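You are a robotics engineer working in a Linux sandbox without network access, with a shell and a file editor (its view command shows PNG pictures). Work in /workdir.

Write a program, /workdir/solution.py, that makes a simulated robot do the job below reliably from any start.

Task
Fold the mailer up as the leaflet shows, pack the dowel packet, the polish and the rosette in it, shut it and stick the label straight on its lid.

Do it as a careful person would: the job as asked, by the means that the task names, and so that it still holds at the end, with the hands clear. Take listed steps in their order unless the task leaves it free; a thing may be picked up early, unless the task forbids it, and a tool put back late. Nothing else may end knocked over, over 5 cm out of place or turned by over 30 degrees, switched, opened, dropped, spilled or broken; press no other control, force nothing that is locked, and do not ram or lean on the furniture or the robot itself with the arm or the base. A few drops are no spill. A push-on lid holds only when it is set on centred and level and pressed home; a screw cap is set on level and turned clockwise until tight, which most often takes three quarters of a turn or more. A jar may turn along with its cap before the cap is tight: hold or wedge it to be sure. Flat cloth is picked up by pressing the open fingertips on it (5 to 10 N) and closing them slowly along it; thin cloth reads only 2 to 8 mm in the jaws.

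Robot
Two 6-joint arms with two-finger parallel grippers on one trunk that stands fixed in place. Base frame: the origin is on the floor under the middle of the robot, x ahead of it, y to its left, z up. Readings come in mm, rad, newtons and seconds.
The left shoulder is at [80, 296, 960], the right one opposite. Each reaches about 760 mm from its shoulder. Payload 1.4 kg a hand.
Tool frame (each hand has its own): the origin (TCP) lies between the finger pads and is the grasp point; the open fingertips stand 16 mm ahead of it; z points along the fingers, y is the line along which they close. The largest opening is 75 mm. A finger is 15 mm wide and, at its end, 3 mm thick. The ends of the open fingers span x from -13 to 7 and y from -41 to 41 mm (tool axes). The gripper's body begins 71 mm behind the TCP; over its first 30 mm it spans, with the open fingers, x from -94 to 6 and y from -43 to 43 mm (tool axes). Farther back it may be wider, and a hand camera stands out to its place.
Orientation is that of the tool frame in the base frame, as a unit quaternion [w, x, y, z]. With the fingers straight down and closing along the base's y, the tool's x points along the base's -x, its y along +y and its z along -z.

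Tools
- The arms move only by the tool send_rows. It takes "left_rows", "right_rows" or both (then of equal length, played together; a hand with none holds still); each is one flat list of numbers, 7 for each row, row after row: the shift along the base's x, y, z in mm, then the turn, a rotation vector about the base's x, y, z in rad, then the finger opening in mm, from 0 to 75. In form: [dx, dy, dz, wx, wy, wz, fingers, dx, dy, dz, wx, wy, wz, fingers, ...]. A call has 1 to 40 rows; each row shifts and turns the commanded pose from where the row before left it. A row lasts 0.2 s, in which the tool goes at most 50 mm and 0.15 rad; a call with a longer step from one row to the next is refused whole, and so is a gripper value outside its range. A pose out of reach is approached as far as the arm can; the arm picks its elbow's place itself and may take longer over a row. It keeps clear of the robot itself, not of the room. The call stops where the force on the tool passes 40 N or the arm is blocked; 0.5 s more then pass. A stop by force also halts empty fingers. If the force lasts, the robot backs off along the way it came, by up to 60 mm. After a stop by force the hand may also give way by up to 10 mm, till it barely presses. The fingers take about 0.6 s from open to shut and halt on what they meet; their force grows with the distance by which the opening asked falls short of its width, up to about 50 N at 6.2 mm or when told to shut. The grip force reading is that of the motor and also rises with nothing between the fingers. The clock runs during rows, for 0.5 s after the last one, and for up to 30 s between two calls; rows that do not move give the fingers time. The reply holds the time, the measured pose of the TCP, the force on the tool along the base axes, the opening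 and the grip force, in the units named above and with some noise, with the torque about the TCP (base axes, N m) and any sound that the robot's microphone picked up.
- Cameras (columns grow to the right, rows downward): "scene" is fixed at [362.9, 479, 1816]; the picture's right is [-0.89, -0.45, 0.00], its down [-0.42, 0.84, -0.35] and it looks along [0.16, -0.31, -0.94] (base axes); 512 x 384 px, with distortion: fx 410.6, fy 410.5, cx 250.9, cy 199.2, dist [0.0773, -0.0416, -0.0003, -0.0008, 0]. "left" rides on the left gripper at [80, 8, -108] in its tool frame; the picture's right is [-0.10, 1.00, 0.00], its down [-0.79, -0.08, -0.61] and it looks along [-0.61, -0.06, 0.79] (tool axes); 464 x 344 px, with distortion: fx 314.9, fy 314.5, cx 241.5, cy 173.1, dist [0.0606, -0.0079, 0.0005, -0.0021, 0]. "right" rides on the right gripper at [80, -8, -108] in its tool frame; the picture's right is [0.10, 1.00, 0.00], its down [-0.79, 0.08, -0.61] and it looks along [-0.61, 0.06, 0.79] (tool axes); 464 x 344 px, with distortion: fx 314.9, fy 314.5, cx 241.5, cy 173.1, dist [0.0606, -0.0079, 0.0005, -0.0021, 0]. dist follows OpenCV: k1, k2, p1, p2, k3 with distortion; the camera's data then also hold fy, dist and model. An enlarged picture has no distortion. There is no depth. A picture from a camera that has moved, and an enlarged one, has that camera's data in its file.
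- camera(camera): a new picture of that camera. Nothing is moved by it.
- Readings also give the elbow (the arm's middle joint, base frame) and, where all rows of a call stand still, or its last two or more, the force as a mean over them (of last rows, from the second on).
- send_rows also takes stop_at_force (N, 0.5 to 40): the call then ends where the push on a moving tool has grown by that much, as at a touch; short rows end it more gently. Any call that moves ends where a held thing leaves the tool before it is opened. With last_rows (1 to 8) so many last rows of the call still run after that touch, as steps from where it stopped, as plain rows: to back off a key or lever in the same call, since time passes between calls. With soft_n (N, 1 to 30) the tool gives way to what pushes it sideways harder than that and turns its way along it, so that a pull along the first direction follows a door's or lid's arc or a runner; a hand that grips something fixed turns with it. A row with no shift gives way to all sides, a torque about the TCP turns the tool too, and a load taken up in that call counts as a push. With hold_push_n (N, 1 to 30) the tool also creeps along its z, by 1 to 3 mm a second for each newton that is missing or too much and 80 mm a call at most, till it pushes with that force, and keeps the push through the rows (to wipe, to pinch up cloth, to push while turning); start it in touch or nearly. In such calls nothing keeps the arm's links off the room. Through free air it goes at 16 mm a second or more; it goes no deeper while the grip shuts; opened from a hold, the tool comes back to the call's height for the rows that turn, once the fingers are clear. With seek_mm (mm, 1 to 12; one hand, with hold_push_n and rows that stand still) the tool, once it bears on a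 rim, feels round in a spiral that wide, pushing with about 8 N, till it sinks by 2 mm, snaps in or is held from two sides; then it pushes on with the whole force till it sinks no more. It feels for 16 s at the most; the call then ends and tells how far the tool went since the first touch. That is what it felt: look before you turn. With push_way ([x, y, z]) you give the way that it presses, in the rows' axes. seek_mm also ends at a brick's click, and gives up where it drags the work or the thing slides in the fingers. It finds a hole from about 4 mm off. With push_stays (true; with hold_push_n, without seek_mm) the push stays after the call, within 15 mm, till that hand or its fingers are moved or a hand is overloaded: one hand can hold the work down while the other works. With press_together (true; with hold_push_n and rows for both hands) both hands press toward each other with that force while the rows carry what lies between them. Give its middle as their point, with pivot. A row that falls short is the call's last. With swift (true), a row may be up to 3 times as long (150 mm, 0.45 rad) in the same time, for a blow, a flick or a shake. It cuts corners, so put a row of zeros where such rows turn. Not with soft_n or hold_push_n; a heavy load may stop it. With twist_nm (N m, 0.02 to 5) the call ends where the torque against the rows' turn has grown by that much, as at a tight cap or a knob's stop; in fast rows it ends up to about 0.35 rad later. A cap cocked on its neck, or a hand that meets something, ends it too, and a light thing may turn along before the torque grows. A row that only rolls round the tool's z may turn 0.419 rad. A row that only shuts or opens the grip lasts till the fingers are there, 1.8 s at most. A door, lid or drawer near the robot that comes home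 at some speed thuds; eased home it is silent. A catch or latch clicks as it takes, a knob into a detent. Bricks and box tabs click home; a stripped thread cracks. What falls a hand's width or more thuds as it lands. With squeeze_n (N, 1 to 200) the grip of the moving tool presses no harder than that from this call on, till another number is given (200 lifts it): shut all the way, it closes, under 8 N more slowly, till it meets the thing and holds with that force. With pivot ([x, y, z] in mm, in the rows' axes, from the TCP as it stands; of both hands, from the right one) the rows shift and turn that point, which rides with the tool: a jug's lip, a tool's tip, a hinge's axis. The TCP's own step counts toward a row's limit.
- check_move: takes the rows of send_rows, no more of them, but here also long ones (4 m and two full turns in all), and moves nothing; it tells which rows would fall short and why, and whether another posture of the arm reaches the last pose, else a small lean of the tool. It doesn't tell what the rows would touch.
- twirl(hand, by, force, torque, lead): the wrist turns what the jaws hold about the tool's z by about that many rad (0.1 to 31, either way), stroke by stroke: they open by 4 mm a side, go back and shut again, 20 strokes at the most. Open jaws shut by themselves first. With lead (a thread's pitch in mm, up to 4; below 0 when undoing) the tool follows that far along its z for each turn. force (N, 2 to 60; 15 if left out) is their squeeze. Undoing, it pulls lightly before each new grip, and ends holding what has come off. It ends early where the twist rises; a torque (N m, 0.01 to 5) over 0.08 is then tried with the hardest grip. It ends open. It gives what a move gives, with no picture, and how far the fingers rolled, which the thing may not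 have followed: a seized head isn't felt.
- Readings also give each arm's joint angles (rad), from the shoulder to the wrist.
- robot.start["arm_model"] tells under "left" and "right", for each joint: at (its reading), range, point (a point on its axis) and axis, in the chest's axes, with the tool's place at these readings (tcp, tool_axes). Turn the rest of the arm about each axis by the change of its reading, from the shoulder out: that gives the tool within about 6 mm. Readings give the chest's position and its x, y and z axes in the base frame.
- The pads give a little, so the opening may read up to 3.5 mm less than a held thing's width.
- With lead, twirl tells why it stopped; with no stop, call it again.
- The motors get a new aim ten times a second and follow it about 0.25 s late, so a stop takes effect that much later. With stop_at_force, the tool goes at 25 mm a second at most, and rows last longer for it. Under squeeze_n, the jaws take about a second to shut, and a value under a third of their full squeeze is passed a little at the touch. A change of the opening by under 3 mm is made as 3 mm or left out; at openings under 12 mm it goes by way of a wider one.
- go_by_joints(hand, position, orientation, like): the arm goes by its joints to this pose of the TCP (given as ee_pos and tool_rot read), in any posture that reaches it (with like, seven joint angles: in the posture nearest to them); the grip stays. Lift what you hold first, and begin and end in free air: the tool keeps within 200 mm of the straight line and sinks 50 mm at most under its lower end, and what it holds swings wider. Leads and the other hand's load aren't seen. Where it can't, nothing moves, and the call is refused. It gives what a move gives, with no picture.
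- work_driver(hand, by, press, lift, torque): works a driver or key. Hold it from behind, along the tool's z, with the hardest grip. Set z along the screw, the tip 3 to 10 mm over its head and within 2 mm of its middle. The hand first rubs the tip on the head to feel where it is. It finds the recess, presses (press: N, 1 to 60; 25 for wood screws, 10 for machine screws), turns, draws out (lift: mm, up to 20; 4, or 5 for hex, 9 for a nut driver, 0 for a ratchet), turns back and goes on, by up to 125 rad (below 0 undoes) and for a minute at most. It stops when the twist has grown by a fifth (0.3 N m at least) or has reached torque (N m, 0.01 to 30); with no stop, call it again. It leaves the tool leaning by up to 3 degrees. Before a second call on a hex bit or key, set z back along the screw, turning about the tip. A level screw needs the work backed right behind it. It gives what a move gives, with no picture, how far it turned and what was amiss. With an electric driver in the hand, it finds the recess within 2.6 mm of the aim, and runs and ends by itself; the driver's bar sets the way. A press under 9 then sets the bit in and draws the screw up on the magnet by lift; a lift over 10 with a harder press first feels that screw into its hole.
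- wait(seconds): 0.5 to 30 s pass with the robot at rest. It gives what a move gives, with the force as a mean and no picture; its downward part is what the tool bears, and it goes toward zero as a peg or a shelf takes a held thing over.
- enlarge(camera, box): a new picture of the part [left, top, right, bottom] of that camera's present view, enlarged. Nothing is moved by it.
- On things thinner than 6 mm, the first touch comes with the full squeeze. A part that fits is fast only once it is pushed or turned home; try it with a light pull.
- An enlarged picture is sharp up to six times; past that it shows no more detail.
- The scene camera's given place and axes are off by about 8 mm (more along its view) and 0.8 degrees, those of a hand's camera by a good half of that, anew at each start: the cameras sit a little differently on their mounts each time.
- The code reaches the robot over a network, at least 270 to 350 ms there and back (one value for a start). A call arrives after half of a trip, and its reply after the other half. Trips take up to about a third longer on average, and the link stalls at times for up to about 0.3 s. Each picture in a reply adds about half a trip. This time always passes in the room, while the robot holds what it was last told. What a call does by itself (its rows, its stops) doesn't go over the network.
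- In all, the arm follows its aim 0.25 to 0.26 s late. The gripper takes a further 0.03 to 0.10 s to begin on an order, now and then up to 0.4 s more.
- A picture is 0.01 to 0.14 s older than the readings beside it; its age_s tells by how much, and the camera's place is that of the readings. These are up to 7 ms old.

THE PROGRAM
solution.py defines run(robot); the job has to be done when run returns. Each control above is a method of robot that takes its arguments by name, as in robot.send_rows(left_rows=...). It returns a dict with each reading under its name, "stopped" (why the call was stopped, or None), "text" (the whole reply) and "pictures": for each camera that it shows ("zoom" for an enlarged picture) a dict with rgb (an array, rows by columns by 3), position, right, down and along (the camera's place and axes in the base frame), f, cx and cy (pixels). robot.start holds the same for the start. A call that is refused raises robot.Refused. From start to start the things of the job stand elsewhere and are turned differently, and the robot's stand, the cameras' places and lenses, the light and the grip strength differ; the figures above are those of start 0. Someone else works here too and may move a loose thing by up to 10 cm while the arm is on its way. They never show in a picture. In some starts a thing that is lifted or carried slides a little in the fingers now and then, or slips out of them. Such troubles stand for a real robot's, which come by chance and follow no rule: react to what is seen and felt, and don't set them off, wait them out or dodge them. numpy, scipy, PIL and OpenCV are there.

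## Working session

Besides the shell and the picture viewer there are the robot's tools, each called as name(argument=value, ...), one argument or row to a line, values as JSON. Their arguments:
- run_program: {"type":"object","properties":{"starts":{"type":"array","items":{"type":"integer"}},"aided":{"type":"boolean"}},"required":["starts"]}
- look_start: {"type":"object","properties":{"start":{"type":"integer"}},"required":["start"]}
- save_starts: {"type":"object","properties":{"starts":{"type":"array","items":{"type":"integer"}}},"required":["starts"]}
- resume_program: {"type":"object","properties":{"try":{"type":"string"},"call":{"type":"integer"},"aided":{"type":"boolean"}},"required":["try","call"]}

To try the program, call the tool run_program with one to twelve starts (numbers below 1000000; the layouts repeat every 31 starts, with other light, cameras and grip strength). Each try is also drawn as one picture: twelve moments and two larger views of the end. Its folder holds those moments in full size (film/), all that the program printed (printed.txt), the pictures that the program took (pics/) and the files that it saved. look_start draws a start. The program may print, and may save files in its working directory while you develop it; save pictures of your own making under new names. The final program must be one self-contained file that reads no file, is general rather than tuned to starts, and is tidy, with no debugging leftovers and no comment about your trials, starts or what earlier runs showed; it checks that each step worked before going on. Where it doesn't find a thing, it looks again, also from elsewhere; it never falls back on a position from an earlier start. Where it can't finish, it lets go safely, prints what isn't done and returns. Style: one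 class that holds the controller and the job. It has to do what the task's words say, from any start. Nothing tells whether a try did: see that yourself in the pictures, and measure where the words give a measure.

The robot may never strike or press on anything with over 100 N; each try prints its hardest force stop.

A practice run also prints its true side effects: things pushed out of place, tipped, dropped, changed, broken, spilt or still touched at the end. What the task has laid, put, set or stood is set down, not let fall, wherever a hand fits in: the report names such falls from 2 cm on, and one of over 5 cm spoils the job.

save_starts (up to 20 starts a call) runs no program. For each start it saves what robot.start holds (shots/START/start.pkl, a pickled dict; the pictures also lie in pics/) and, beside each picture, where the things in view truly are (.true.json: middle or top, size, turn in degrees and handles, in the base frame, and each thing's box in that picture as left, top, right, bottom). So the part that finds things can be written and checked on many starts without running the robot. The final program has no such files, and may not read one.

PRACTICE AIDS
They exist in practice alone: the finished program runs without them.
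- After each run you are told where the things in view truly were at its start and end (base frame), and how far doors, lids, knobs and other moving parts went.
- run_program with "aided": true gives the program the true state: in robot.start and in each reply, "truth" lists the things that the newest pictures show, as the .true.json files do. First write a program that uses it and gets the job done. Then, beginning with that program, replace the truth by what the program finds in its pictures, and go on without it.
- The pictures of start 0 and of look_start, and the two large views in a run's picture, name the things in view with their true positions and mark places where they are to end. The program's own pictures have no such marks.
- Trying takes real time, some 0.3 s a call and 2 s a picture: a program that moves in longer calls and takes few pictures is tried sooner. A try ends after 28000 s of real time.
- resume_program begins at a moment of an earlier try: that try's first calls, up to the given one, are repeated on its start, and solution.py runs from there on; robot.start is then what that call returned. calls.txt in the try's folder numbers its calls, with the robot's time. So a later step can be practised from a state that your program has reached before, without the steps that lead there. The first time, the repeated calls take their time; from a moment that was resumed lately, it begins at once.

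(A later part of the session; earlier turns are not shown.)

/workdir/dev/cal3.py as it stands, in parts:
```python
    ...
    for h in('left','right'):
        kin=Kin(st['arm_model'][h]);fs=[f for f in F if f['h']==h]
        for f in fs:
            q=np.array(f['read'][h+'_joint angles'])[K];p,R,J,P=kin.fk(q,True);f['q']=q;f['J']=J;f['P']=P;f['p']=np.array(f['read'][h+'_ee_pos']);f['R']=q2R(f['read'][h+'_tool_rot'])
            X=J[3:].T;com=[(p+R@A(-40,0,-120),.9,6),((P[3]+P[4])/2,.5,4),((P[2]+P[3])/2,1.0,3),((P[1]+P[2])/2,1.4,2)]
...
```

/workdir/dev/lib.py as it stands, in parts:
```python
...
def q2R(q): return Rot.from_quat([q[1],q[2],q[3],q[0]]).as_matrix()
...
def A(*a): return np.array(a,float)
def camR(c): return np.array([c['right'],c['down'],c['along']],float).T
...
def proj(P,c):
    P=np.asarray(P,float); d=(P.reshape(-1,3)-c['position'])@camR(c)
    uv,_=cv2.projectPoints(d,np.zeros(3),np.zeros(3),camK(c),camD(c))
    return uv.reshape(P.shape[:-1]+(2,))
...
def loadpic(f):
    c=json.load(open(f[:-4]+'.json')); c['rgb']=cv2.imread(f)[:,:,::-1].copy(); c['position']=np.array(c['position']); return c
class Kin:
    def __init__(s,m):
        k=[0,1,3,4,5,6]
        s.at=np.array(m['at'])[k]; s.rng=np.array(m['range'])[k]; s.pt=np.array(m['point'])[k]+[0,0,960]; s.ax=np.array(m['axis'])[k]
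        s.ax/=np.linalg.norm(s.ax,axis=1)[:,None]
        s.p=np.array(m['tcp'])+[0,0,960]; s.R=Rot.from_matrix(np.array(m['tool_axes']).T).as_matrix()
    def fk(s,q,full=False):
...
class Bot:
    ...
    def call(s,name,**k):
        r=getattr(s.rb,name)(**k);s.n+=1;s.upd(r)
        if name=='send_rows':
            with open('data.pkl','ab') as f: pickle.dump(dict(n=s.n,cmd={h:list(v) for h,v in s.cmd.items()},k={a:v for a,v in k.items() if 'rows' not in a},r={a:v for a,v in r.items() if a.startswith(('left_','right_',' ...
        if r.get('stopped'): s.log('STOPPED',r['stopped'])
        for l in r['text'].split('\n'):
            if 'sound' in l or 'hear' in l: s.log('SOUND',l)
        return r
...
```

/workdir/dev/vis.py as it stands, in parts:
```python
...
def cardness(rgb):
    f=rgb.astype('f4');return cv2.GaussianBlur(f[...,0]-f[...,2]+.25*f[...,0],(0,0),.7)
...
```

```bash
cd /workdir/dev; cat > tip.py <<'E'
from vis import *
import glob
ims=[]
for d in('007_start20','007_start21'):
  for h in'lr':
    cs=[loadpic(f) for f in sorted(glob.glob(f'../runs/{d}/{h}[0-9][0-9].png'))];H='left' if h=='l' else 'right'
    cs=[c for c in cs if c['read'][H+'_gripper_width']>70][:12]
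    F=np.sort([cardness(c['rgb']) for c in cs],0)[-2];c=cs[0];R=q2R(c['read'][H+'_tool_rot']);p=np.array(c['read'][H+'_ee_pos'])
    im=cv2.cvtColor(cv2.resize(np.clip(F*2,0,255).astype('u1')[90:180,110:390],None,fx=3,fy=3,interpolation=cv2.INTER_CUBIC),cv2.COLOR_GRAY2BGR)
    for s in(1,-1):
        for x in(5,-7):
            u=proj(p+R@A(x,s*39,16),c);cv2.circle(im,(int((u[0]-110+.5)*3),int((u[1]-90+.5)*3)),2,(0,0,255),-1)
    ims.append(im);print(R.T@(c['position']-p),(R.T@camR(c)).round(3).T.tolist(),c['f'],c['rgb'].shape)
cv2.imwrite('../pics/a.png',np.vstack([np.hstack(ims[:2]),np.hstack(ims[2:])]))
E
python3 tip.py; python3 - <<'E'
import pickle,numpy as np
for i in range(0,31,3):
    s=pickle.load(open(f'/workdir/shots/{i}/start.pkl','rb'));p=s['pictures']
    print(i,p['scene']['position'],p['scene']['f'],p['left']['f'],p['left']['rgb'].shape,p['left']['cx'],s['left_ee_pos'],s['right_ee_pos'],s['chest position'])
E
```

```text
[  79.2366734     8.52756781 -107.38477627] [[-0.099, 0.995, -0.001], [-0.786, -0.079, -0.613], [-0.61, -0.06, 0.79]] 314.9 (344, 464, 3)
[  79.10173749   -7.23478217 -107.5843532 ] [[0.098, 0.995, 0.001], [-0.788, 0.078, -0.611], [-0.608, 0.059, 0.792]] 314.9 (344, 464, 3)
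[  79.44847936    7.58344428 -106.97630812] [[-0.096, 0.995, -0.002], [-0.786, -0.077, -0.614], [-0.611, -0.057, 0.79]] 314.9 (344, 464, 3)
[  80.75622039   -7.02884719 -106.81707811] [[0.095, 0.995, 0.002], [-0.787, 0.076, -0.612], [-0.61, 0.056, 0.791]] 314.9 (344, 464, 3)
0 [ 362.9  479.  1816. ] 410.6 314.9 (344, 464, 3) 241.5 [314.2, 239.4, 986.7] [314.3, -106.9, 988.4] [-0.1, 0.1, 960.1]
3 [ 225.5  297.6 1935.7] 357.1 314.9 (344, 464, 3) 241.5 [347.5, 192.2, 952.6] [283.2, -432.8, 950.8] [0.0, -0.0, 959.8]
6 [ 195.8  855.6 1657.8] 421.2 314.9 (344, 464, 3) 241.5 [305.7, 134.8, 953.5] [339.2, -503.4, 953.9] [0.0, -0.1, 959.9]
9 [ 313.6   71.5 1926.1] 372.4 314.9 (344, 464, 3) 241.5 [297.0, 149.2, 978.8] [276.2, -441.9, 986.5] [0.1, 0.1, 959.9]
12 [ -15.   326.3 2254.2] 486.1 314.9 (344, 464, 3) 241.5 [293.2, 161.3, 996.6] [341.8, -499.5, 954.4] [-0.1, 0.2, 960.0]
15 [ 296.8  521.8 1826.5] 417.2 314.9 (344, 464, 3) 241.5 [346.5, 185.5, 953.4] [319.4, -86.9, 954.4] [0.1, -0.0, 960.0]
18 [ 129.5  326.8 2140. ] 523.4 314.9 (344, 464, 3) 241.5 [318.6, 108.8, 952.8] [289.5, -162.2, 989.5] [0.3, -0.0, 959.9]
21 [ 367.3  311.8 1944.8] 428.9 314.9 (344, 464, 3) 241.5 [295.9, 154.9, 995.4] [328.3, -518.0, 956.0] [0.0, 0.1, 960.0]
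24 [ 225.5  423.6 2260.1] 475.2 314.9 (344, 464, 3) 241.5 [304.9, 138.6, 953.8] [267.6, -455.0, 998.8] [-0.1, -0.1, 960.0]
27 [ 187.5  307.6 1938.7] 358.0 314.9 (344, 464, 3) 241.5 [316.7, 237.8, 979.9] [299.2, -393.8, 950.9] [-0.0, -0.0, 960.0]
30 [ 153.6  133.4 2252.8] 492.6 314.9 (344, 464, 3) 241.5 [351.5, 178.8, 953.5] [347.5, -496.7, 954.7] [-0.1, -0.0, 960.0]
```

View /workdir/pics/a.png

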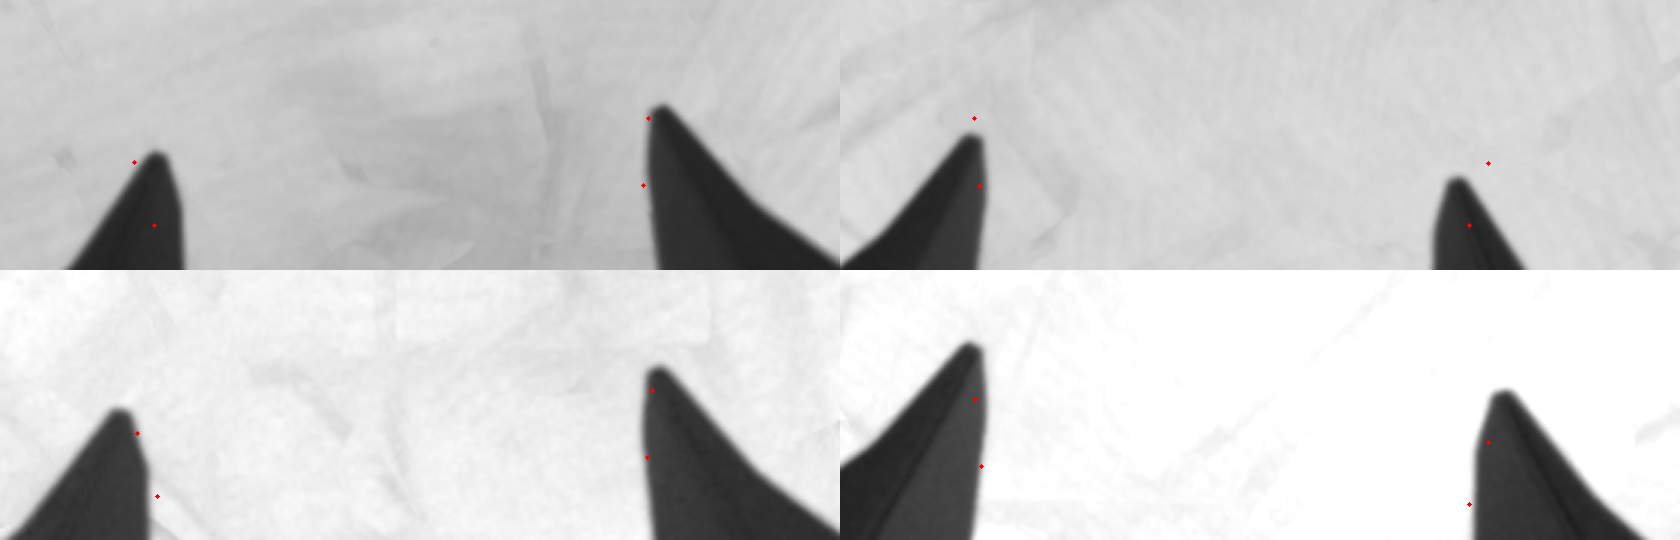

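```bash
cd /workdir/dev; cat > base.py <<'E'
import numpy as np
import cv2
from scipy.ndimage import map_coordinates
from scipy.optimize import least_squares

HANDS = ("left", "right")
JOINTS = [0, 1, 3, 4, 5, 6]
TABLE = 740.0
CARD = 3.0
TIP = np.array([-1.0, 0.0, 16.0])
DOWN = np.diag([-1.0, 1.0, -1.0])
FRICTION = np.radians([0.33, 1.6, 1.0, 0.8, 0.8, 0.8])
PLAY = np.radians([0.2, 0.08, 0.05, 0.06, 0.1, 0.09])
STIFFNESS = np.array([80.0, 80.0, 80.0, 40.0, 40.0, 40.0]) * 1000
ARM_PRIOR = np.r_[0.015, 0.03, 0.03, 0.04, 0.04, 0.05, [3.0] * 3, 0.008, 0.02, 0.005, [4.0] * 3, [0.007] * 3,
                  0.002, 0.002, 0.01]

OUTLINE = [(0, -93), (5.2, -94.4), (9.1, -98.2), (10.5, -103.8), (89.5, -103.8), (89.5, -101.8), (111, -100.4),
           (135.5, -85.8), (135.5, -58.3), (131.5, -54), (89.5, -54), (89.5, -51.6), (93, -51.6), (100, -52.6),
           (146, -52.6), (146, -48.8), (202, -45.7), (202, -9), (204.4, -8), (204.4, 8), (202, 9), (202, 45.7),
           (146, 48.8), (146, 52.4), (100, 52.4), (93, 51.6), (89.5, 51.6), (89.5, 54.7), (131.5, 54.7),
           (135.7, 58.5), (135.7, 86), (111, 100.6), (89.5, 102.3), (89.5, 104.3), (82, 104.3), (82, 107),
           (88.5, 108.3), (96.5, 112), (104.5, 118.5), (112, 127.5), (125.4, 149.5), (125.4, 182.5), (82.5, 197.5),
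           (82.5, 204), (77, 204), (77, 229.5), (75.6, 237), (70.7, 245.3), (63, 250.2), (55, 251.7), (0, 251.7)]
SLOT = [(83.6, -10.7), (83.6, 10.7), (88, 10.7), (88, -10.7), (83.6, -10.7)]


def vec(*a):
    return np.array(a, float)


def unit(v):
    return v / np.linalg.norm(v)


def exp(v):
    return cv2.Rodrigues(np.asarray(v, float))[0]


def log(R):
    w = 0.5 * vec(R[2, 1] - R[1, 2], R[0, 2] - R[2, 0], R[1, 0] - R[0, 1])
    s, c = np.linalg.norm(w), 0.5 * (np.trace(R) - 1)
    if s < 1e-4:
        return w if c > 0 else cv2.Rodrigues(R)[0].ravel()
    return w * np.arctan2(s, c) / s


def rx(deg):
    return exp([np.radians(deg), 0, 0])


def ry(deg):
    return exp([0, np.radians(deg), 0])


def rz(deg):
    return exp([0, 0, np.radians(deg)])


def cross(a, b):
    return np.stack([a[..., 1] * b[..., 2] - a[..., 2] * b[..., 1], a[..., 2] * b[..., 0] - a[..., 0] * b[..., 2],
                     a[..., 0] * b[..., 1] - a[..., 1] * b[..., 0]], -1)


def quat_matrix(q):
    q = unit(np.array(q, float))
    s = np.linalg.norm(q[1:])
    return exp(q[1:] * 2 * np.arctan2(s, q[0]) / max(s, 1e-12))


def camera_axes(pic):
    u, _, vt = np.linalg.svd(np.array([pic["right"], pic["down"], pic["along"]], float).T)
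    return u @ vt


def pixel(d, pic):
    """Pixels of points given in the camera's own axes."""
    z = np.maximum(d[..., 2], 1.0)
    x, y = d[..., 0] / z, d[..., 1] / z
    k = pic.get("dist", np.zeros(5))
    r2 = np.minimum(x * x + y * y, 2.0)
    m = 1 + k[0] * r2 + k[1] * r2 * r2
    return np.stack([pic["f"] * (x * m + 2 * k[2] * x * y + k[3] * (r2 + 2 * x * x)) + pic["cx"],
                     pic.get("fy", pic["f"]) * (y * m + k[2] * (r2 + 2 * y * y) + 2 * k[3] * x * y) + pic["cy"]], -1)


def cardness(rgb):
    f = rgb.astype(np.float32)
    return cv2.GaussianBlur(1.25 * f[..., 0] - f[..., 2], (0, 0), 0.7)


def outline_points(step=4.0):
    """Points along the flat blank's upper edges with their outward normals."""
    points, normals = [], []
    for poly in (np.array(OUTLINE, float), np.array(SLOT, float)):
        for a, b in zip(poly[:-1], poly[1:]):
            length = np.linalg.norm(b - a)
            if length < 5:
                continue
            n, t = max(1, int((length - 3) / step)), (b - a) / length
            for u in (np.arange(n) + 0.5) / n * (length - 3) + 1.5:
                for s in (1, -1):
                    points.append([s * (a[0] + t[0] * u), a[1] + t[1] * u, CARD])
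                    normals.append([s * t[1], -t[0], 0])
    return np.array(points), np.array(normals)


class Failure(Exception):
    """A step that could not be done."""


class Base:
    def __init__(self, robot):
        self.robot = robot
        self.now = robot.start
        self.scene = robot.start["pictures"]["scene"]
        self.scene_fix = np.zeros(6)
        self.chain, self.mount, self.fix, self.aim, self.lead, self.grip, self.way = {}, {}, {}, {}, {}, {}, {}
        self.apex, self.command = {}, {}
        self.sightings, self.places = [], []
        for hand in HANDS:
            model = robot.start["arm_model"][hand]
            lift = vec(*robot.start["chest position"]).round(-1)
            axes = np.array(model["axis"], float)[JOINTS]
            u, _, vt = np.linalg.svd(np.array(model["tool_axes"], float).T)
            self.chain[hand] = dict(at=np.array(model["at"])[JOINTS], range=np.array(model["range"])[JOINTS],
                                    point=np.array(model["point"])[JOINTS] + lift,
                                    axis=axes / np.linalg.norm(axes, axis=1)[:, None],
                                    tcp=np.array(model["tcp"]) + lift, R=u @ vt)
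            self.fix[hand] = np.zeros(len(ARM_PRIOR))
            self.aim[hand] = self.joints(hand)
            self.lead[hand] = np.zeros(6)
            self.way[hand] = np.zeros(6)
            self.grip[hand] = 75.0
            self.command[hand] = self.aim[hand].copy()
            p, R = self.forward(hand, self.aim[hand])[:2]
            pic = robot.start["pictures"][hand]
            self.mount[hand] = (R.T @ (pic["position"] - p), R.T @ camera_axes(pic))

    # ---- kinematics

    def forward(self, hand, q):
        """TCP pose by the motors' model, with the joints' points and axes."""
        c = self.chain[hand]
        R, t, points, axes = np.eye(3), np.zeros(3), [], []
        for point, axis, turn in zip(c["point"], c["axis"], q - c["at"]):
            points.append(R @ point + t)
            axes.append(R @ axis)
            R = R @ exp(axis * turn)
            t = points[-1] - R @ point
        return R @ c["tcp"] + t, R @ c["R"], np.array(points), np.array(axes)

    def true_pose(self, hand, q, fix=None):
        """Fingertip pose with the calibration applied, and its Jacobian."""
        fix = self.fix[hand] if fix is None else fix
        p, R, points, axes = self.forward(hand, q + fix[:6])
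        arm = p + R @ vec(-40, 0, -120) - points[1:4]
        sag = fix[18:21] * (arm[:, 0] * axes[1:4, 1] - arm[:, 1] * axes[1:4, 0]) / 100
        move = (cross(axes[1:4], p - points[1:4]) * sag[:, None]).sum(0)
        tilt, middle = exp(fix[9:12]), vec(450, 150, TABLE)
        R = tilt @ exp(sag @ axes[1:4]) @ R
        tip = tilt @ (p + move - middle) + middle + fix[6:9] + R @ TIP
        return tip, R, np.vstack([cross(axes, p + R @ TIP - points).T, axes.T])

    def inverse(self, hand, tip, R, q, margin=0.05):
        """Joint angles for a true fingertip pose, and by how much they miss it (mm)."""
        weight = vec(1, 1, 1, 120, 120, 120)
        low, high = self.chain[hand]["range"].T + [[margin], [-margin]]
        low[2] += 0.2
        for _ in range(40):
            p1, R1, J = self.true_pose(hand, q)
            e = np.r_[tip - p1, log(R @ R1.T)] * weight
            if np.linalg.norm(e) < 0.05:
                break
            J = J * weight[:, None]
            step = np.linalg.solve(J.T @ J + 10 * np.eye(6), J.T @ e)
            new = np.clip(q + step * min(1.0, 0.4 / np.abs(step).max()), low, high)
            if np.abs(new - q).max() < 1e-5:
                break
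            q = new
        return q, np.linalg.norm(e)

    def joints(self, hand):
        """The motors' angles, steadied with the reading of the TCP."""
        q = np.array(self.now[hand + "_joint angles"], float)[JOINTS]
        p, _, points, axes = self.forward(hand, q)
        J = cross(axes, p - points).T
        return q + J.T @ np.linalg.solve(J @ J.T + 200 ** 2 * np.eye(3), self.now[hand + "_ee_pos"] - p)

    def links(self, hand):
        return self.joints(hand) - PLAY * self.way[hand]

    def pose(self, hand):
        return self.true_pose(hand, self.links(hand))[:2]

    def goal(self, hand):
        return self.true_pose(hand, self.aim[hand])[:2]

    def camera_pose(self, hand, q, fix=None):
        fix = self.fix[hand] if fix is None else fix
        tip, R, _ = self.true_pose(hand, q, fix)
        place, axes = self.mount[hand]
        return tip + R @ (place + fix[12:15] - TIP), R @ axes @ exp(fix[15:18])

    # ---- motion

    def call(self, name, **args):
        reply = getattr(self.robot, name)(**args)
        if "left_ee_pos" in reply:
            self.now = reply
        return reply

    def play(self, plans, **options):
        """Send lists of (commanded joint angles, opening), one list for each hand."""
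        count = max(len(plan) for plan in plans.values())
        for first in range(0, count, 40):
            args = {}
            for hand, plan in plans.items():
                rows = []
                p0, R0 = self.forward(hand, self.command[hand])[:2]
                for i in range(first, min(count, first + 40)):
                    self.command[hand], self.grip[hand] = plan[min(i, len(plan) - 1)]
                    p1, R1 = self.forward(hand, self.command[hand])[:2]
                    rows += [*(p1 - p0), *log(R1 @ R0.T), self.grip[hand]]
                    p0, R0 = p1, R1
                args[hand + "_rows"] = [float(v) for v in rows]
            reply = self.call("send_rows", **args, **options)
            if reply["stopped"]:
                for hand in plans:
                    self.command[hand] = self.joints(hand)
                    self.aim[hand] = self.links(hand)
                    self.lead[hand] = np.zeros(6)
                return reply
        return reply

    def track(self, hand, path):
        """Commands that take the joints along (angles, opening, force), ahead of their friction."""
        plan, last = [], self.command[hand]
        for q, grip, force in path:
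            change = q - self.aim[hand]
            turned = (np.abs(change) > 4e-4) & (np.sign(change) != self.way[hand])
            self.way[hand] = np.where(turned, np.sign(change), self.way[hand])
            self.lead[hand] = np.where(turned, self.way[hand] * (0.9 * FRICTION + PLAY), self.lead[hand])
            lead = self.lead[hand]
            if force is not None:
                give = self.true_pose(hand, q)[2][:3].T @ force / STIFFNESS
                lead = give + np.where(np.abs(change) > 4e-4, lead, FRICTION * np.tanh(give / 0.005))
            steps = [q + lead]
            if not plan and np.abs(steps[0] - change - last).max() > 0.01:
                steps.insert(0, steps[0] - change)
            for step in steps:
                (p0, R0), (p1, R1) = self.forward(hand, last)[:2], self.forward(hand, step)[:2]
                n = int(max(np.linalg.norm(p1 - p0) / 46, np.linalg.norm(log(R1 @ R0.T)) / 0.135)) + 1
                plan += [(last + (step - last) * (i + 1) / n, grip) for i in range(n)]
                last = step
            self.aim[hand] = q
        return plan

    def trace(self, hand, stops, step):
        """Joint path along straight lines through stops of (tip, axes, opening, force); None keeps a value."""
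        q, grip, path = self.aim[hand], self.grip[hand], []
        p0, R0 = self.goal(hand)
        for stop in stops:
            p1, R1, opening, force = (*stop, None, None, None)[:4]
            p1, R1 = p0 if p1 is None else np.asarray(p1, float), R0 if R1 is None else R1
            turn = log(R1 @ R0.T)
            n = int(max(np.linalg.norm(p1 - p0) / step, np.linalg.norm(turn) / min(0.12, step / 120))) + 1
            start, grip = grip, grip if opening is None else float(opening)
            for u in (np.arange(n) + 1) / n:
                q, miss = self.inverse(hand, p0 + (p1 - p0) * u, exp(turn * u) @ R0, q)
                if miss > 3:
                    raise Failure(f"the {hand} hand cannot reach {np.round(p1)}")
                path.append((q, start + (grip - start) * u, force))
            p0, R0 = p1, R1
        return path

    def move(self, hand, *stops, step=20.0, exact=None, rest=0, **options):
        return self.move_both({hand: stops}, step, exact, rest, **options)

    def move_both(self, stops, step=20.0, exact=None, rest=0, **options):
        paths = {hand: self.trace(hand, way, step) for hand, way in stops.items()}
        plans = {hand: self.track(hand, path) for hand, path in paths.items()}
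        reply = self.play({hand: plan + plan[-1:] * rest for hand, plan in plans.items()}, **options)
        if exact and not reply["stopped"]:
            self.settle(list(stops), exact)
        return reply

    def settle(self, hands, within, tries=4):
        """Nudge the joints that friction has left short of their aim."""
        for _ in range(tries):
            plans = {}
            for hand in hands:
                error = self.aim[hand] - self.links(hand)
                J = self.true_pose(hand, self.aim[hand])[2]
                if np.linalg.norm(J[:3] @ error) < within and np.linalg.norm(J[3:] @ error) < 0.012 * within:
                    continue
                effect = np.abs(error) * np.maximum(np.linalg.norm(J[:3], axis=0), 100)
                needed, onward = effect > within / 3, np.sign(error) == self.way[hand]
                lead = np.where(onward, self.lead[hand] + error, np.sign(error) * (0.85 * FRICTION + PLAY))
                self.lead[hand] = np.where(needed, np.clip(lead, -2.2 * FRICTION - PLAY, 2.2 * FRICTION + PLAY),
                                           self.lead[hand])
                self.way[hand] = np.where(needed, np.sign(error), self.way[hand])
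                plans[hand] = self.track(hand, [(self.aim[hand], self.grip[hand], None)])
            if not plans:
                return
            self.play(plans)

    def swing(self, hand, q, grip=None):
        """Go by the joints to these angles."""
        q0, grip = self.aim[hand], self.grip[hand] if grip is None else grip
        n = int(np.abs(q - q0).max() / 0.07) + 1
        path = [(q0 + (q - q0) * (i + 1) / n, grip, None) for i in range(n)]
        plan = self.track(hand, path)
        return self.play({hand: plan + plan[-1:]})

    # ---- pictures and calibration

    def look(self, hand):
        pic = self.call("camera", camera=hand)["pictures"][hand]
        pic["hand"], pic["q"] = hand, self.links(hand)
        pic["opening"] = self.now[hand + "_gripper_width"]
        pic["at"], pic["R"] = self.camera_pose(hand, pic["q"])
        return pic

    def scene_pose(self, fix=None):
        fix = self.scene_fix if fix is None else fix
        return self.scene["position"] + fix[:3], camera_axes(self.scene) @ exp(fix[3:])

    def zoom(self, point, width):
        """An enlarged scene picture that spans about this many mm round a point."""
        at, R = self.scene_pose()
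        u, v = pixel((point - at) @ R, self.scene)
        rows, cols = self.scene["rgb"].shape[:2]
        w = np.clip(width * self.scene["f"] / np.linalg.norm(point - at), cols / 6, cols)
        h = w * rows / cols
        u, v = np.clip(u, w / 2, cols - w / 2), np.clip(v, h / 2, rows - h / 2)
        box = [int(u - w / 2), int(v - h / 2), int(u + w / 2), int(v + h / 2)]
        pic = self.call("enlarge", camera="scene", box=box)["pictures"]["zoom"]
        pic["hand"], pic["at"], pic["R"] = None, at, R
        return pic

    def finger_mask(self, pic, grow=7):
        """Where a hand's own fingers stand in its camera's picture."""
        mask = np.zeros(pic["rgb"].shape[:2], np.uint8)
        if pic["hand"] is None:
            return mask
        fix, (place, axes) = self.fix[pic["hand"]], self.mount[pic["hand"]]
        profile = [(-8, 3, 17), (-28, 7, -11), (-53, 19, -41), (-92, 27, -58), (-92, 27, -65)]
        for s in (1, -1):
            for pair in zip(profile[:-1], profile[1:]):
                corners = [(x, s * (pic["opening"] / 2 + y), z) for back, thick, z in pair
                           for x in (6, back) for y in (0, thick)]
                uv = pixel((corners - place - fix[12:15]) @ axes @ exp(fix[15:18]), pic)
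                cv2.fillConvexPoly(mask, cv2.convexHull(uv.astype(np.int32)), 1)
        mask[int(pic["cy"] + 0.37 * pic["f"]):] = 1
        grow = grow if pic["hand"] in self.apex else 15
        return cv2.dilate(mask, cv2.getStructuringElement(cv2.MORPH_ELLIPSE, (2 * grow + 1,) * 2))

    def fit_flat(self, pic, place, reaches=(30, 20, 12, 8, 5, 3, 2, 2), prior=(20, 0.08)):
        """The camera's pose relative to the flat blank, from the blank's outline."""
        P, N = outline_points()
        M = rz(place[2])
        at = at0 = M.T @ (pic["at"] - vec(place[0], place[1], TABLE))
        R = R0 = M.T @ pic["R"]
        image, mask = cardness(pic["rgb"]), self.finger_mask(pic)
        rows, cols = image.shape
        hold = np.diag([prior[0] ** -2] * 3 + [prior[1] ** -2] * 3)
        for reach in reaches:
            d = (P - at) @ R
            uv = pixel(d, pic)
            t = pixel((P + 0.5 * cross(N, vec(0, 0, 1)) - at) @ R, pic) - uv
            n = np.c_[t[:, 1], -t[:, 0]] / (np.linalg.norm(t, axis=1)[:, None] + 1e-9)
            n *= np.sign(((pixel((P + 0.5 * N - at) @ R, pic) - uv) * n).sum(1))[:, None]
            seen = (d[:, 2] > 30) & (uv > 3).all(1) & (uv < (cols - 4, rows - 4)).all(1)
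            seen[seen] = mask[uv[seen, 1].astype(int), uv[seen, 0].astype(int)] == 0
            k = np.flatnonzero(seen)
            if len(k) < 30:
                return None
            s = np.arange(-reach - 1, reach + 1.01, 0.5)
            Q = (uv[k, None] + s[:, None] * n[k, None]).T[::-1].swapaxes(1, 2)
            v = map_coordinates(image, Q, order=1, mode="nearest")
            g = (v[:, :-4] - v[:, 4:]) * (1 - map_coordinates(mask, Q, order=0, mode="nearest")[:, 2:-2])
            s = s[2:-2]
            j = np.argmax(g * np.exp(-0.5 * (s / reach) ** 2), 1).clip(1, len(s) - 2)
            a, b, c = (g[np.arange(len(k)), j + i] for i in (-1, 0, 1))
            offset = s[j] + 0.5 * np.clip(0.5 * (a - c) / np.minimum(a - 2 * b + c, -1e-3), -1, 1)
            k, offset = k[b > 10], offset[b > 10]
            if len(k) < 30:
                return None
            target = uv[k] + offset[:, None] * n[k]
            for _ in range(5):
                d = (P[k] - at) @ R
                u0 = pixel(d, pic)
                e = ((target - u0) * n[k]).sum(1)
                moves = [-axis for axis in np.eye(3)] + [-cross(axis, d) for axis in np.eye(3)]
                J = np.stack([((pixel(d + 1e-5 * m, pic) - u0) * n[k]).sum(1) / 1e-5 for m in moves], 1)
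                w = 0.25 / (1 + (e / max(0.4, reach / 5)) ** 2) / max(0.5, reach / 3) ** 2
                H = J.T @ (J * w[:, None])
                x = np.linalg.solve(H + hold, J.T @ (w * e) - hold @ np.r_[R.T @ (at - at0), log(R0.T @ R)])
                at, R = at + R @ x[:3], R @ exp(x[3:])
        spread = np.linalg.inv(H + np.diag([1e-3] * 3 + [10.0] * 3))
        return dict(at=at, R=R, spread=spread, hits=int((np.abs(e) < 1).sum()), seen=int(seen.sum()))

    def sight(self, pic, **options):
        """Add a picture of the flat blank to the calibration's data."""
        fit = self.fit_flat(pic, self.places[-1], **options)
        if fit is None or fit["hits"] < max(50, (0.7 if pic["hand"] else 0.4) * fit["seen"]):
            return False
        slack = [0.5 ** 2] * 3 + [0.002 ** 2] * 3 if pic["hand"] else [0.1 ** 2] * 3 + [1e-4 ** 2] * 3
        weight = np.linalg.cholesky(np.linalg.inv(fit["spread"] + np.diag(slack))).T
        self.sightings.append(dict(hand=pic["hand"], q=pic.get("q"), at=fit["at"], R=fit["R"], weight=weight,
                                   place=len(self.places) - 1))
        return True

    def find_apexes(self, hand, pics):
        """The two fingertips' pixels, from pictures in which card lies behind them."""
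        image = np.sort([cardness(pic["rgb"]) for pic in pics], 0)[-1]
        place, axes = self.mount[hand]
        found = []
        for s in (1, -1):
            point = vec(4, s * (pics[0]["opening"] / 2 + 1.3), 16)
            u, v = pixel((point - place) @ axes, pics[0]).astype(int)
            patch = cv2.resize(image[v - 30:v + 40, u - 30:u + 30], None, fx=4, fy=4, interpolation=cv2.INTER_CUBIC)
            low, high = np.percentile(patch, [3, 60])
            count, labels, stats, _ = cv2.connectedComponentsWithStats((patch < (low + high) / 2).astype(np.uint8))
            if count < 2:
                return
            ys, xs = np.nonzero(labels == 1 + np.argmax(stats[1:, cv2.CC_STAT_AREA]))
            top = ys < ys.min() + 10
            if ys.min() == 0 or np.ptp(xs[top]) > 50:
                return
            found.append((point, vec(u - 30 + (xs[top].mean() + 0.5) / 4 - 0.5, v - 30 + ys.min() / 4 - 0.5)))
        self.apex[hand] = (found, {k: v for k, v in pics[0].items() if k != "rgb"})

    def calibrate(self):
        """Fit both arms' errors, the cameras' mounts and the blank's places to all sightings."""
        n = len(ARM_PRIOR)
        scale = np.r_[ARM_PRIOR, ARM_PRIOR, [9.0] * 3, [0.012] * 3, [100.0, 100.0, 30.0] * len(self.places)]
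        centre = np.r_[np.zeros(2 * n + 6), np.ravel(self.places)]
        centre[[10, n + 10]] = -0.022

        def misfit(y):
            x = centre + y * scale
            fixes, places = {"left": x[:n], "right": x[n:2 * n]}, x[2 * n + 6:].reshape(-1, 3)
            out = [y]
            for s in self.sightings:
                if s["hand"]:
                    at, R = self.camera_pose(s["hand"], s["q"], fixes[s["hand"]])
                else:
                    at, R = self.scene_pose(x[2 * n:2 * n + 6])
                px, py, yaw = places[s["place"]]
                M = rz(yaw)
                e = s["weight"] @ np.r_[s["R"].T @ (M.T @ (at - vec(px, py, TABLE)) - s["at"]), log(s["R"].T @ M.T @ R)]
                out.append(e / (1 + e @ e / 30) ** 0.25)
            for hand, (found, pic) in self.apex.items():
                place, axes = self.mount[hand]
                for point, uv in found:
                    d = (point - place - fixes[hand][12:15]) @ axes @ exp(fixes[hand][15:18])
                    out.append((pixel(d, pic) - uv) / 0.4)
            return np.concatenate(out)

        start = np.r_[self.fix["left"], self.fix["right"], self.scene_fix, np.ravel(self.places)]
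        fit = least_squares(misfit, (start - centre) / scale, diff_step=None, max_nfev=8, xtol=1e-3, ftol=1e-3)
        x = centre + fit.x * scale
        self.fix, self.scene_fix = {"left": x[:n], "right": x[n:2 * n]}, x[2 * n:2 * n + 6]
        self.places = list(x[2 * n + 6:].reshape(-1, 3))
        return fit.cost

    def survey(self, hand, count):
        """Photograph the flat blank from varied postures of this hand."""
        rng = np.random.default_rng(len(self.sightings))
        x, y, yaw = self.places[-1]
        M, origin, views = rz(yaw), vec(x, y, TABLE), []
        P = outline_points(8)[0] @ M.T + origin
        lens = self.robot_lens(hand)
        for _ in range(4000):
            a = rng.uniform(0, 360)
            R = rz(a) @ ry(rng.uniform(0, 45)) @ rz(rng.uniform(-150, 150) - a) @ DOWN
            tip = origin + M @ vec(rng.uniform(-170, 170), rng.uniform(-90, 130), rng.uniform(110, 170))
            at, axes = tip + R @ (self.mount[hand][0] - TIP), R @ self.mount[hand][1]
            if min(at[2], (tip + R @ vec(-94, 0, -80))[2]) < TABLE + 140 or axes[2, 2] > -0.6:
                continue
            uv = pixel((P - at) @ axes, lens)
            if ((uv > 0).all(1) & (uv < (2 * lens["cx"], 1.1 * lens["cy"])).all(1)).sum() < 45:
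                continue
            q, miss = self.inverse(hand, tip, R, self.aim[hand], margin=0.15)
            if miss < 1 and q[2] > 0.45:
                views.append(q)
            if len(views) == 5 * count:
                break
        chosen = views[:1]
        while len(chosen) < min(count, len(views)):
            chosen.append(max(views, key=lambda q: min(np.linalg.norm((q - c) * [2, 2, 1, 1, 1, 0.6]) for c in chosen)))
        pics = []
        for q in sorted(chosen, key=lambda q: q[5]):
            q0 = self.aim[hand]
            lowest = min(self.true_pose(hand, q0 + (q - q0) * u)[0][2] for u in np.linspace(0, 1, 8))
            if lowest < TABLE + 100:
                self.swing(hand, (q0 + q) / 2 - [0, 0.3, 0, 0, 0, 0], 75)
            self.swing(hand, q, 75)
            pics.append(self.look(hand))
            if self.sight(pics[-1]) and len(pics) == 2:
                self.calibrate()
        self.find_apexes(hand, pics)
        return self.calibrate()

    def robot_lens(self, hand):
        return self.robot.start["pictures"][hand]
E
cat > dev.py <<'E'
import pickle,json,sys,os,time,traceback
from base import *
def fmt(x):
    if isinstance(x,(np.ndarray,float,np.floating)): return np.round(x,1).tolist()
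    return x
def truepose(T):
    loc={'mailer':(0,0),'mailer back wall':(0,78.2),'mailer front wall':(0,-77.8),'mailer lid':(0,154.4)}
    for s,n in((1,'right'),(-1,'left')):
        for k,v in{'back ear':(112,76.7),'front ear':(112.2,-76.6),'inner wall':(178.8,0),'outer wall':(120,0),'wall top':(149.8,0),'lid wing':(101,155.4)}.items():loc[f'mailer {n} {k}']=(s*v[0],v[1])
    T=[t for t in T if t['name'] in loc and t['centre'][2]<743]
    a=np.array([complex(*loc[t['name']]) for t in T]);b=np.array([complex(*t['centre'][:2]) for t in T])
    z=((b-b.mean())*np.conj(a-a.mean())).sum();z/=abs(z);o=b.mean()-z*a.mean();return vec(o.real,o.imag,np.degrees(np.angle(z)))
class Dev:
    """mix-in: logging, marks, resume"""
    def __init__(s,robot,resume=None):
        f=open('log.txt','w')
        if resume:
            import glob
            s.__dict__.update(pickle.load(open(glob.glob(f'/workdir/runs/{resume[0]}*/st_{resume[1]}.pkl')[0],'rb')));s.robot=robot
        else:
            s.n=0;s.truth={};s.t0=robot.start;super().__init__(robot);s.upd(robot.start)
        s.f=f
    def robot_lens(s,h): return s.t0['pictures'][h]
    def upd(s,r):
        if r.get('truth'): s.fresh=[t['name'] for t in r['truth']]
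        for t in r.get('truth') or []: s.truth[t['name']]=t
    def say(s,*a): print(f'[{s.n}]',*map(fmt,a),file=s.f,flush=True)
    def mark(s,name=''):
        pickle.dump({k:v for k,v in s.__dict__.items() if k not in('robot','f')},open(f'st_{s.n}.pkl','wb'));s.say('MARK',name)
    def call(s,name,**k):
        r=super().call(name,**k);s.n+=1;s.upd(r)
        if r.get('stopped'): s.say('STOPPED',r['stopped'])
        for l in r['text'].split('\n'):
            if name=='send_rows' and not l.startswith(('time','left','right','chest')): s.say('TEXT',l[:200])
        if name=='send_rows':
            with open('data.pkl','ab') as f: pickle.dump(dict(n=s.n,cmd=dict(s.command),aim=dict(s.aim),q={h:s.joints(h) for h in HANDS},r={a:v for a,v in r.items() if a.startswith(('left_','right_','time','stopped'))}),f)
        return r
    def save(s,pic,name):
        cv2.imwrite(name+'.png',pic['rgb'][:,:,::-1]);pickle.dump(dict(pic,truth={n:s.truth[n] for n in getattr(s,'fresh',[])},poses={h:(*s.pose(h),s.now[h+'_gripper_width'],s.links(h)) for h in HANDS}),open(name+'.pic','wb'))
    def angles(s):
        return ' '.join(''.join(w[0] for w in t['name'].split()[1:])+'='+str(int(t['now'])) for t in s.truth.values() if 'now' in t and t['now'] and t['name'] in s.fresh)
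    def st(s,h,tag=''):
        p,R=s.pose(h);g,G=s.goal(h);x,y,a=s.places[-1];M=rz(a)
        s.say(tag,h[0],'tipM',M.T@(p-vec(x,y,TABLE)),'err',M.T@(p-g),'rerr',np.degrees(np.linalg.norm(log(R@G.T))),'F',M.T@s.now[h+'_wrist_force'],'g',s.now[h+'_gripper_width'])
    def W(s,p,R=None,g=None,F=None):
        x,y,a=s.places[-1];M=rz(a)
        return (None if p is None else vec(x,y,TABLE)+M@vec(*p),None if R is None else M@R,g,None if F is None else M@vec(*F))
    def snap(s,name,p=(0,0,20),w=330):
        s.save(s.zoom(s.W(p)[0],w),name);s.say(name,s.angles())
    def hsnap(s,h,name):
        s.save(s.look(h),name);s.say(name,s.angles())
E
cat > ../solution.py <<'E'
import sys; sys.path.insert(0,'/workdir/dev')
from dev import *
class J(Dev,Base): pass
def run(robot):
    b=J(robot);b.places=[truepose(b.truth.values())];b.say(b.places[0])
    park={'left':vec(300,520,960),'right':vec(300,-420,960)}
    b.move_both({h:[(park[h],DOWN)] for h in HANDS},step=40)
    b.say(b.sight(b.zoom(b.W((0,60,0))[0],560),prior=(8,.014)))
    for h in HANDS:
        t=time.time();c=b.survey(h,10);b.say(h,c,len(b.sightings),time.time()-t,b.places[0],np.degrees(b.fix[h][:6]),b.fix[h][6:9],np.degrees(b.fix[h][9:12]),b.fix[h][12:15],np.degrees(b.fix[h][15:]),h in b.apex)
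        b.move(h,(park[h],DOWN),step=40)
    b.mark('cal')
    D=rz(90)@DOWN
    for h,x in(('left',-40),('right',40)):
        R=D if h=='left' else rz(45)@ry(15)@rz(-45)@rz(40)@D
        b.move(h,b.W((x,-20,100),R,0),step=40);b.st(h)
        for z in(20,8,5,4,3,2,1,0,-2,-5):
            n=b.n;b.move(h,b.W((x,-20,z)),step=8);b.st(h,z)
            if z>=3:b.settle([h],.7);b.st(h,f'  {b.n-n}')
        for F in(5,10,15):
            b.move(h,b.W((x,-20,3),F=(0,0,-F)),rest=2);b.st(h,F);b.say(np.degrees(b.command[h]-b.joints(h)),b.true_pose(h,b.aim[h])[2].T@np.r_[b.now[h+'_wrist_force'],1000*np.array(b.now[h+'_moment'])]/1000)
        b.hsnap(h,'h'+h);pic=b.look(h);f=b.fit_flat(pic,b.places[-1]);
        if f:b.say('seen tip',f['at']+f['R']@pic['R'].T@(b.pose(h)[0]-pic['at']),f['hits'])
        b.move(h,b.W((x,-20,100)),(park[h],DOWN),step=40)
E
```

```text
(no output)
```

run_program(
  starts=[20],
  aided=true,
)

```text
start 20: the program crashed; ended at 154 s after 81 calls; force stops 0; side effects: none; picture: runs/008_start20/film.png
truly, at the start (base frame, mm): mailer middle [453.0, 93.0, 741.0], turned -108.0 degrees; dowel packet middle [427.0, -198.0, 750.0], turned 113.0 degrees; mailer inside top [456.0, 92.0, 743.0], turned -108.0 degrees; polish middle [323.0, -365.0, 749.0], turned -75.0 degrees; rosette middle [418.0, -281.0, 749.0], turned 3.0 degrees; label middle [587.0, -159.0, 815.0], turned -59.0 degrees; mailer right front ear middle [346.0, 10.0, 741.0], turned to -0.0 degrees (shut 90.0, open 0.0); mailer front wall middle [378.0, 117.0, 741.0], turned to 0.0 degrees (shut 90.0, open 0.0); mailer right outer wall middle [416.0, -21.0, 741.0], turned to -0.0 degrees (shut 90.0, open 0.0); mailer right wall top middle [407.0,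 -49.0, 741.0], turned to -0.0 degrees (shut 90.0, open 0.0); mailer right inner wall middle [398.0, -77.0, 741.0], turned to 0.0 degrees (shut 90.0, open 0.0); mailer left front ear middle [413.0, 224.0, 741.0], turned to -0.0 degrees (shut 90.0, open 0.0); mailer right back ear middle [492.0, -37.0, 741.0], turned to 0.0 degrees (shut 90.0, open 0.0); mailer back wall middle [527.0, 70.0, 741.0], turned to -0.0 degrees (shut 90.0, open 0.0); mailer left outer wall middle [489.0, 208.0, 741.0], turned to -0.0 degrees (shut 90.0, open 0.0); label feeder middle [624.0, -137.0, 777.0], turned -59.0 degrees
truly, at the end (base frame, mm): mailer middle [453.0, 93.0, 742.0], turned -108.0 degrees; dowel packet middle [427.0, -198.0, 750.0], turned 113.0 degrees; mailer inside top [456.0, 92.0, 743.0], turned -108.0 degrees; polish middle [323.0, -365.0, 749.0], turned -75.0 degrees; rosette middle [418.0, -281.0, 749.0], turned 3.0 degrees; label middle [587.0, -159.0, 815.0], turned -59.0 degrees; hinge packet middle [455.0, 485.0, 749.0], turned -98.0 degrees; glide packet middle [500.0, 390.0, 750.0], turned -86.0 degrees; mailer left front ear middle [414.0, 223.0, 742.0], turned to 0.0 degrees (shut 90.0, open 0.0); mailer left inner wall middle [507.0, 264.0, 742.0], turned to -0.0 degrees (shut 90.0, open 0.0); mailer right inner wall middle [399.0, -77.0, 742.0], turned to -0.0 degrees (shut 90.0, open 0.0); mailer left wall top middle [498.0, 236.0, 742.0], turned to -0.0 degrees (shut 90.0, open 0.0); mailer right wall top middle [407.0, -50.0, 742.0], turned to -0.0 degrees (shut 90.0, open 0.0); mailer left outer wall middle [489.0, 208.0, 742.0], turned to 0.0 degrees (shut 90.0, open 0.0)
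truly, parts that move: mailer right front ear turns from 90 (shut) to 0 (open) degrees: -0 at the start, -0 to -0 on the way, 0 at the end; mailer front wall turns from 90 (shut) to 0 (open) degrees: 0 at the start, 0 to 0 on the way, 0 at the end; mailer right outer wall turns from 90 (shut) to 0 (open) degrees: -0 at the start, -0 to -0 on the way, 0 at the end; mailer right wall top turns from 90 (shut) to 0 (open) degrees: -0 at the start, -0 to -0 on the way, -0 at the end; mailer right inner wall turns from 90 (shut) to 0 (open) degrees: 0 at the start, 0 to 0 on the way, -0 at the end; mailer left front ear turns from 90 (shut) to 0 (open) degrees: -0 at the start, -0 to -0 on the way, 0 at the end; mailer right back ear turns from 90 (shut) to 0 (open) degrees: 0 at the start, 0 to 0 on the way, 0 at the end; mailer back wall turns from 90 (shut) to 0 (open) degrees: -0 at the start, -0 to -0 on the way, -0 at the end
Traceback (most recent call last):
  File "solution.py", line 16, in run
    b.move(h,b.W((x,-20,100),R,0),step=40);b.st(h)
    ~~~~~~^^^^^^^^^^^^^^^^^^^^^^^^^^^^^^^^
  File "/workdir/dev/base.py", line 278, in move
    return self.move_both({hand: stops}, step, exact, rest, **options)
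           ~~~~~~~~~~~~~~^^^^^^^^^^^^^^^^^^^^^^^^^^^^^^^^^^^^^^^^^^^^^
  File "/workdir/dev/base.py", line 281, in move_both
    paths = {hand: self.trace(hand, way, step) for hand, way in stops.items()}
                   ~~~~~~~~~~^^^^^^^^^^^^^^^^^
  File "/workdir/dev/base.py", line 272, in trace
    raise Failure(f"the {hand} hand cannot reach {np.round(p1)}")
base.Failure: the right hand cannot reach [411.  53. 840.]
```

```bash
cd /workdir; cat $(ls -d runs/*|tail -1)/log.txt
```

```text
[0] [452.5, 93.5, -107.6]
[2] True
[22] left 43.4 11 32.4 [452.4, 95.2, -108.2] [0.3, -0.6, 0.2, -1.2, -0.1, -5.8] [1.0, -0.4, 5.4] [-0.4, -1.7, -0.0] [-1.2, -3.0, -2.5] [0.0, 0.6, 0.4, 0.3, 0.0, 0.2] True
[43] right 121.3 21 39.3 [442.8, 84.3, -109.2] [-2.0, 1.1, -1.5, 6.4, -0.8, -3.6] [5.7, 3.2, 2.2] [0.1, -1.7, -0.0] [5.4, 2.8, -5.7] [0.1, -0.1, -0.2, 0.2, 0.1, 1.1] True
[44] MARK cal
[45]  l tipM [-40.7, -18.8, 94.5] err [-0.7, 1.2, -5.5] rerr 0.9 F [-0.0, -2.7, 0.2] g 0.0
[46] 20 l tipM [-38.2, -22.2, 18.5] err [1.8, -2.2, -1.5] rerr 0.5 F [-0.9, 0.7, 0.6] g 0.0
[50]   5 l tipM [-39.6, -20.7, 20.0] err [0.5, -0.7, -0.0] rerr 0.1 F [0.3, 2.6, -1.0] g 0.0
[51] 8 l tipM [-39.1, -20.7, 7.6] err [0.9, -0.7, -0.4] rerr 0.4 F [-0.4, 0.6, -0.8] g 0.0
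[55]   5 l tipM [-40.4, -19.6, 8.3] err [-0.3, 0.4, 0.3] rerr 0.2 F [-0.8, -2.5, -0.4] g 0.0
[56] 5 l tipM [-40.5, -21.1, 4.6] err [-0.5, -1.1, -0.4] rerr 0.2 F [0.1, 0.4, 0.9] g 0.0
[60]   5 l tipM [-40.1, -21.8, 3.2] err [-0.1, -1.8, -1.8] rerr 0.4 F [0.9, 2.0, -0.3] g 0.0
[61] 4 l tipM [-40.3, -21.8, 2.7] err [-0.3, -1.8, -1.3] rerr 0.4 F [0.1, 1.8, 4.0] g 0.0
[65]   5 l tipM [-41.3, -22.1, 3.0] err [-1.3, -2.1, -1.0] rerr 0.4 F [-0.9, -0.0, -0.9] g 0.0
[66] 3 l tipM [-41.0, -20.6, 2.9] err [-1.0, -0.6, -0.1] rerr 0.1 F [-0.1, -0.0, 0.1] g 0.0
[70]   5 l tipM [-39.1, -19.8, 2.4] err [0.9, 0.2, -0.6] rerr 0.3 F [0.9, 3.2, 0.5] g 0.0
[71] 2 l tipM [-39.3, -19.4, 2.6] err [0.7, 0.6, 0.6] rerr 0.5 F [1.0, 1.8, 5.8] g 0.0
[72] 1 l tipM [-39.2, -19.4, 2.6] err [0.8, 0.5, 1.6] rerr 0.6 F [1.5, 1.7, 6.8] g 0.0
[73] 0 l tipM [-39.2, -19.5, 2.5] err [0.8, 0.5, 2.5] rerr 0.6 F [1.1, 1.3, 7.2] g 0.0
[74] -2 l tipM [-39.2, -19.5, 2.5] err [0.8, 0.5, 4.5] rerr 0.6 F [0.8, 1.7, 8.0] g 0.0
[75] -5 l tipM [-39.2, -19.3, 2.4] err [0.8, 0.6, 7.4] rerr 0.6 F [0.5, 2.0, 8.5] g 0.0
[76] 5 l tipM [-37.8, -20.7, 2.0] err [2.2, -0.7, -1.0] rerr 0.4 F [-0.3, -0.7, 0.0] g 0.0
[76] [0.1, 0.0, -0.6, 0.7, 0.6, 0.1] [-0.1, 0.1, 0.2, 0.1, -0.0, -0.0]
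[77] 10 l tipM [-37.9, -21.2, 0.0] err [2.1, -1.2, -3.0] rerr 0.4 F [-1.2, -0.6, 12.4] g 0.0
[77] [0.1, 4.4, 2.0, -1.0, 0.7, 0.1] [-0.4, -4.9, -2.1, 0.7, 0.1, -0.1]
[78] 15 l tipM [-38.3, -21.4, -0.5] err [1.7, -1.4, -3.5] rerr 0.4 F [-1.0, 0.6, 17.6] g 0.0
[78] [0.1, 5.7, 2.6, -1.3, 0.7, 0.1] [-0.4, -7.2, -3.5, 0.6, 0.1, -0.0]
[79] hleft 
[80] seen tip [-39.3, -21.7, 2.7] 76
```

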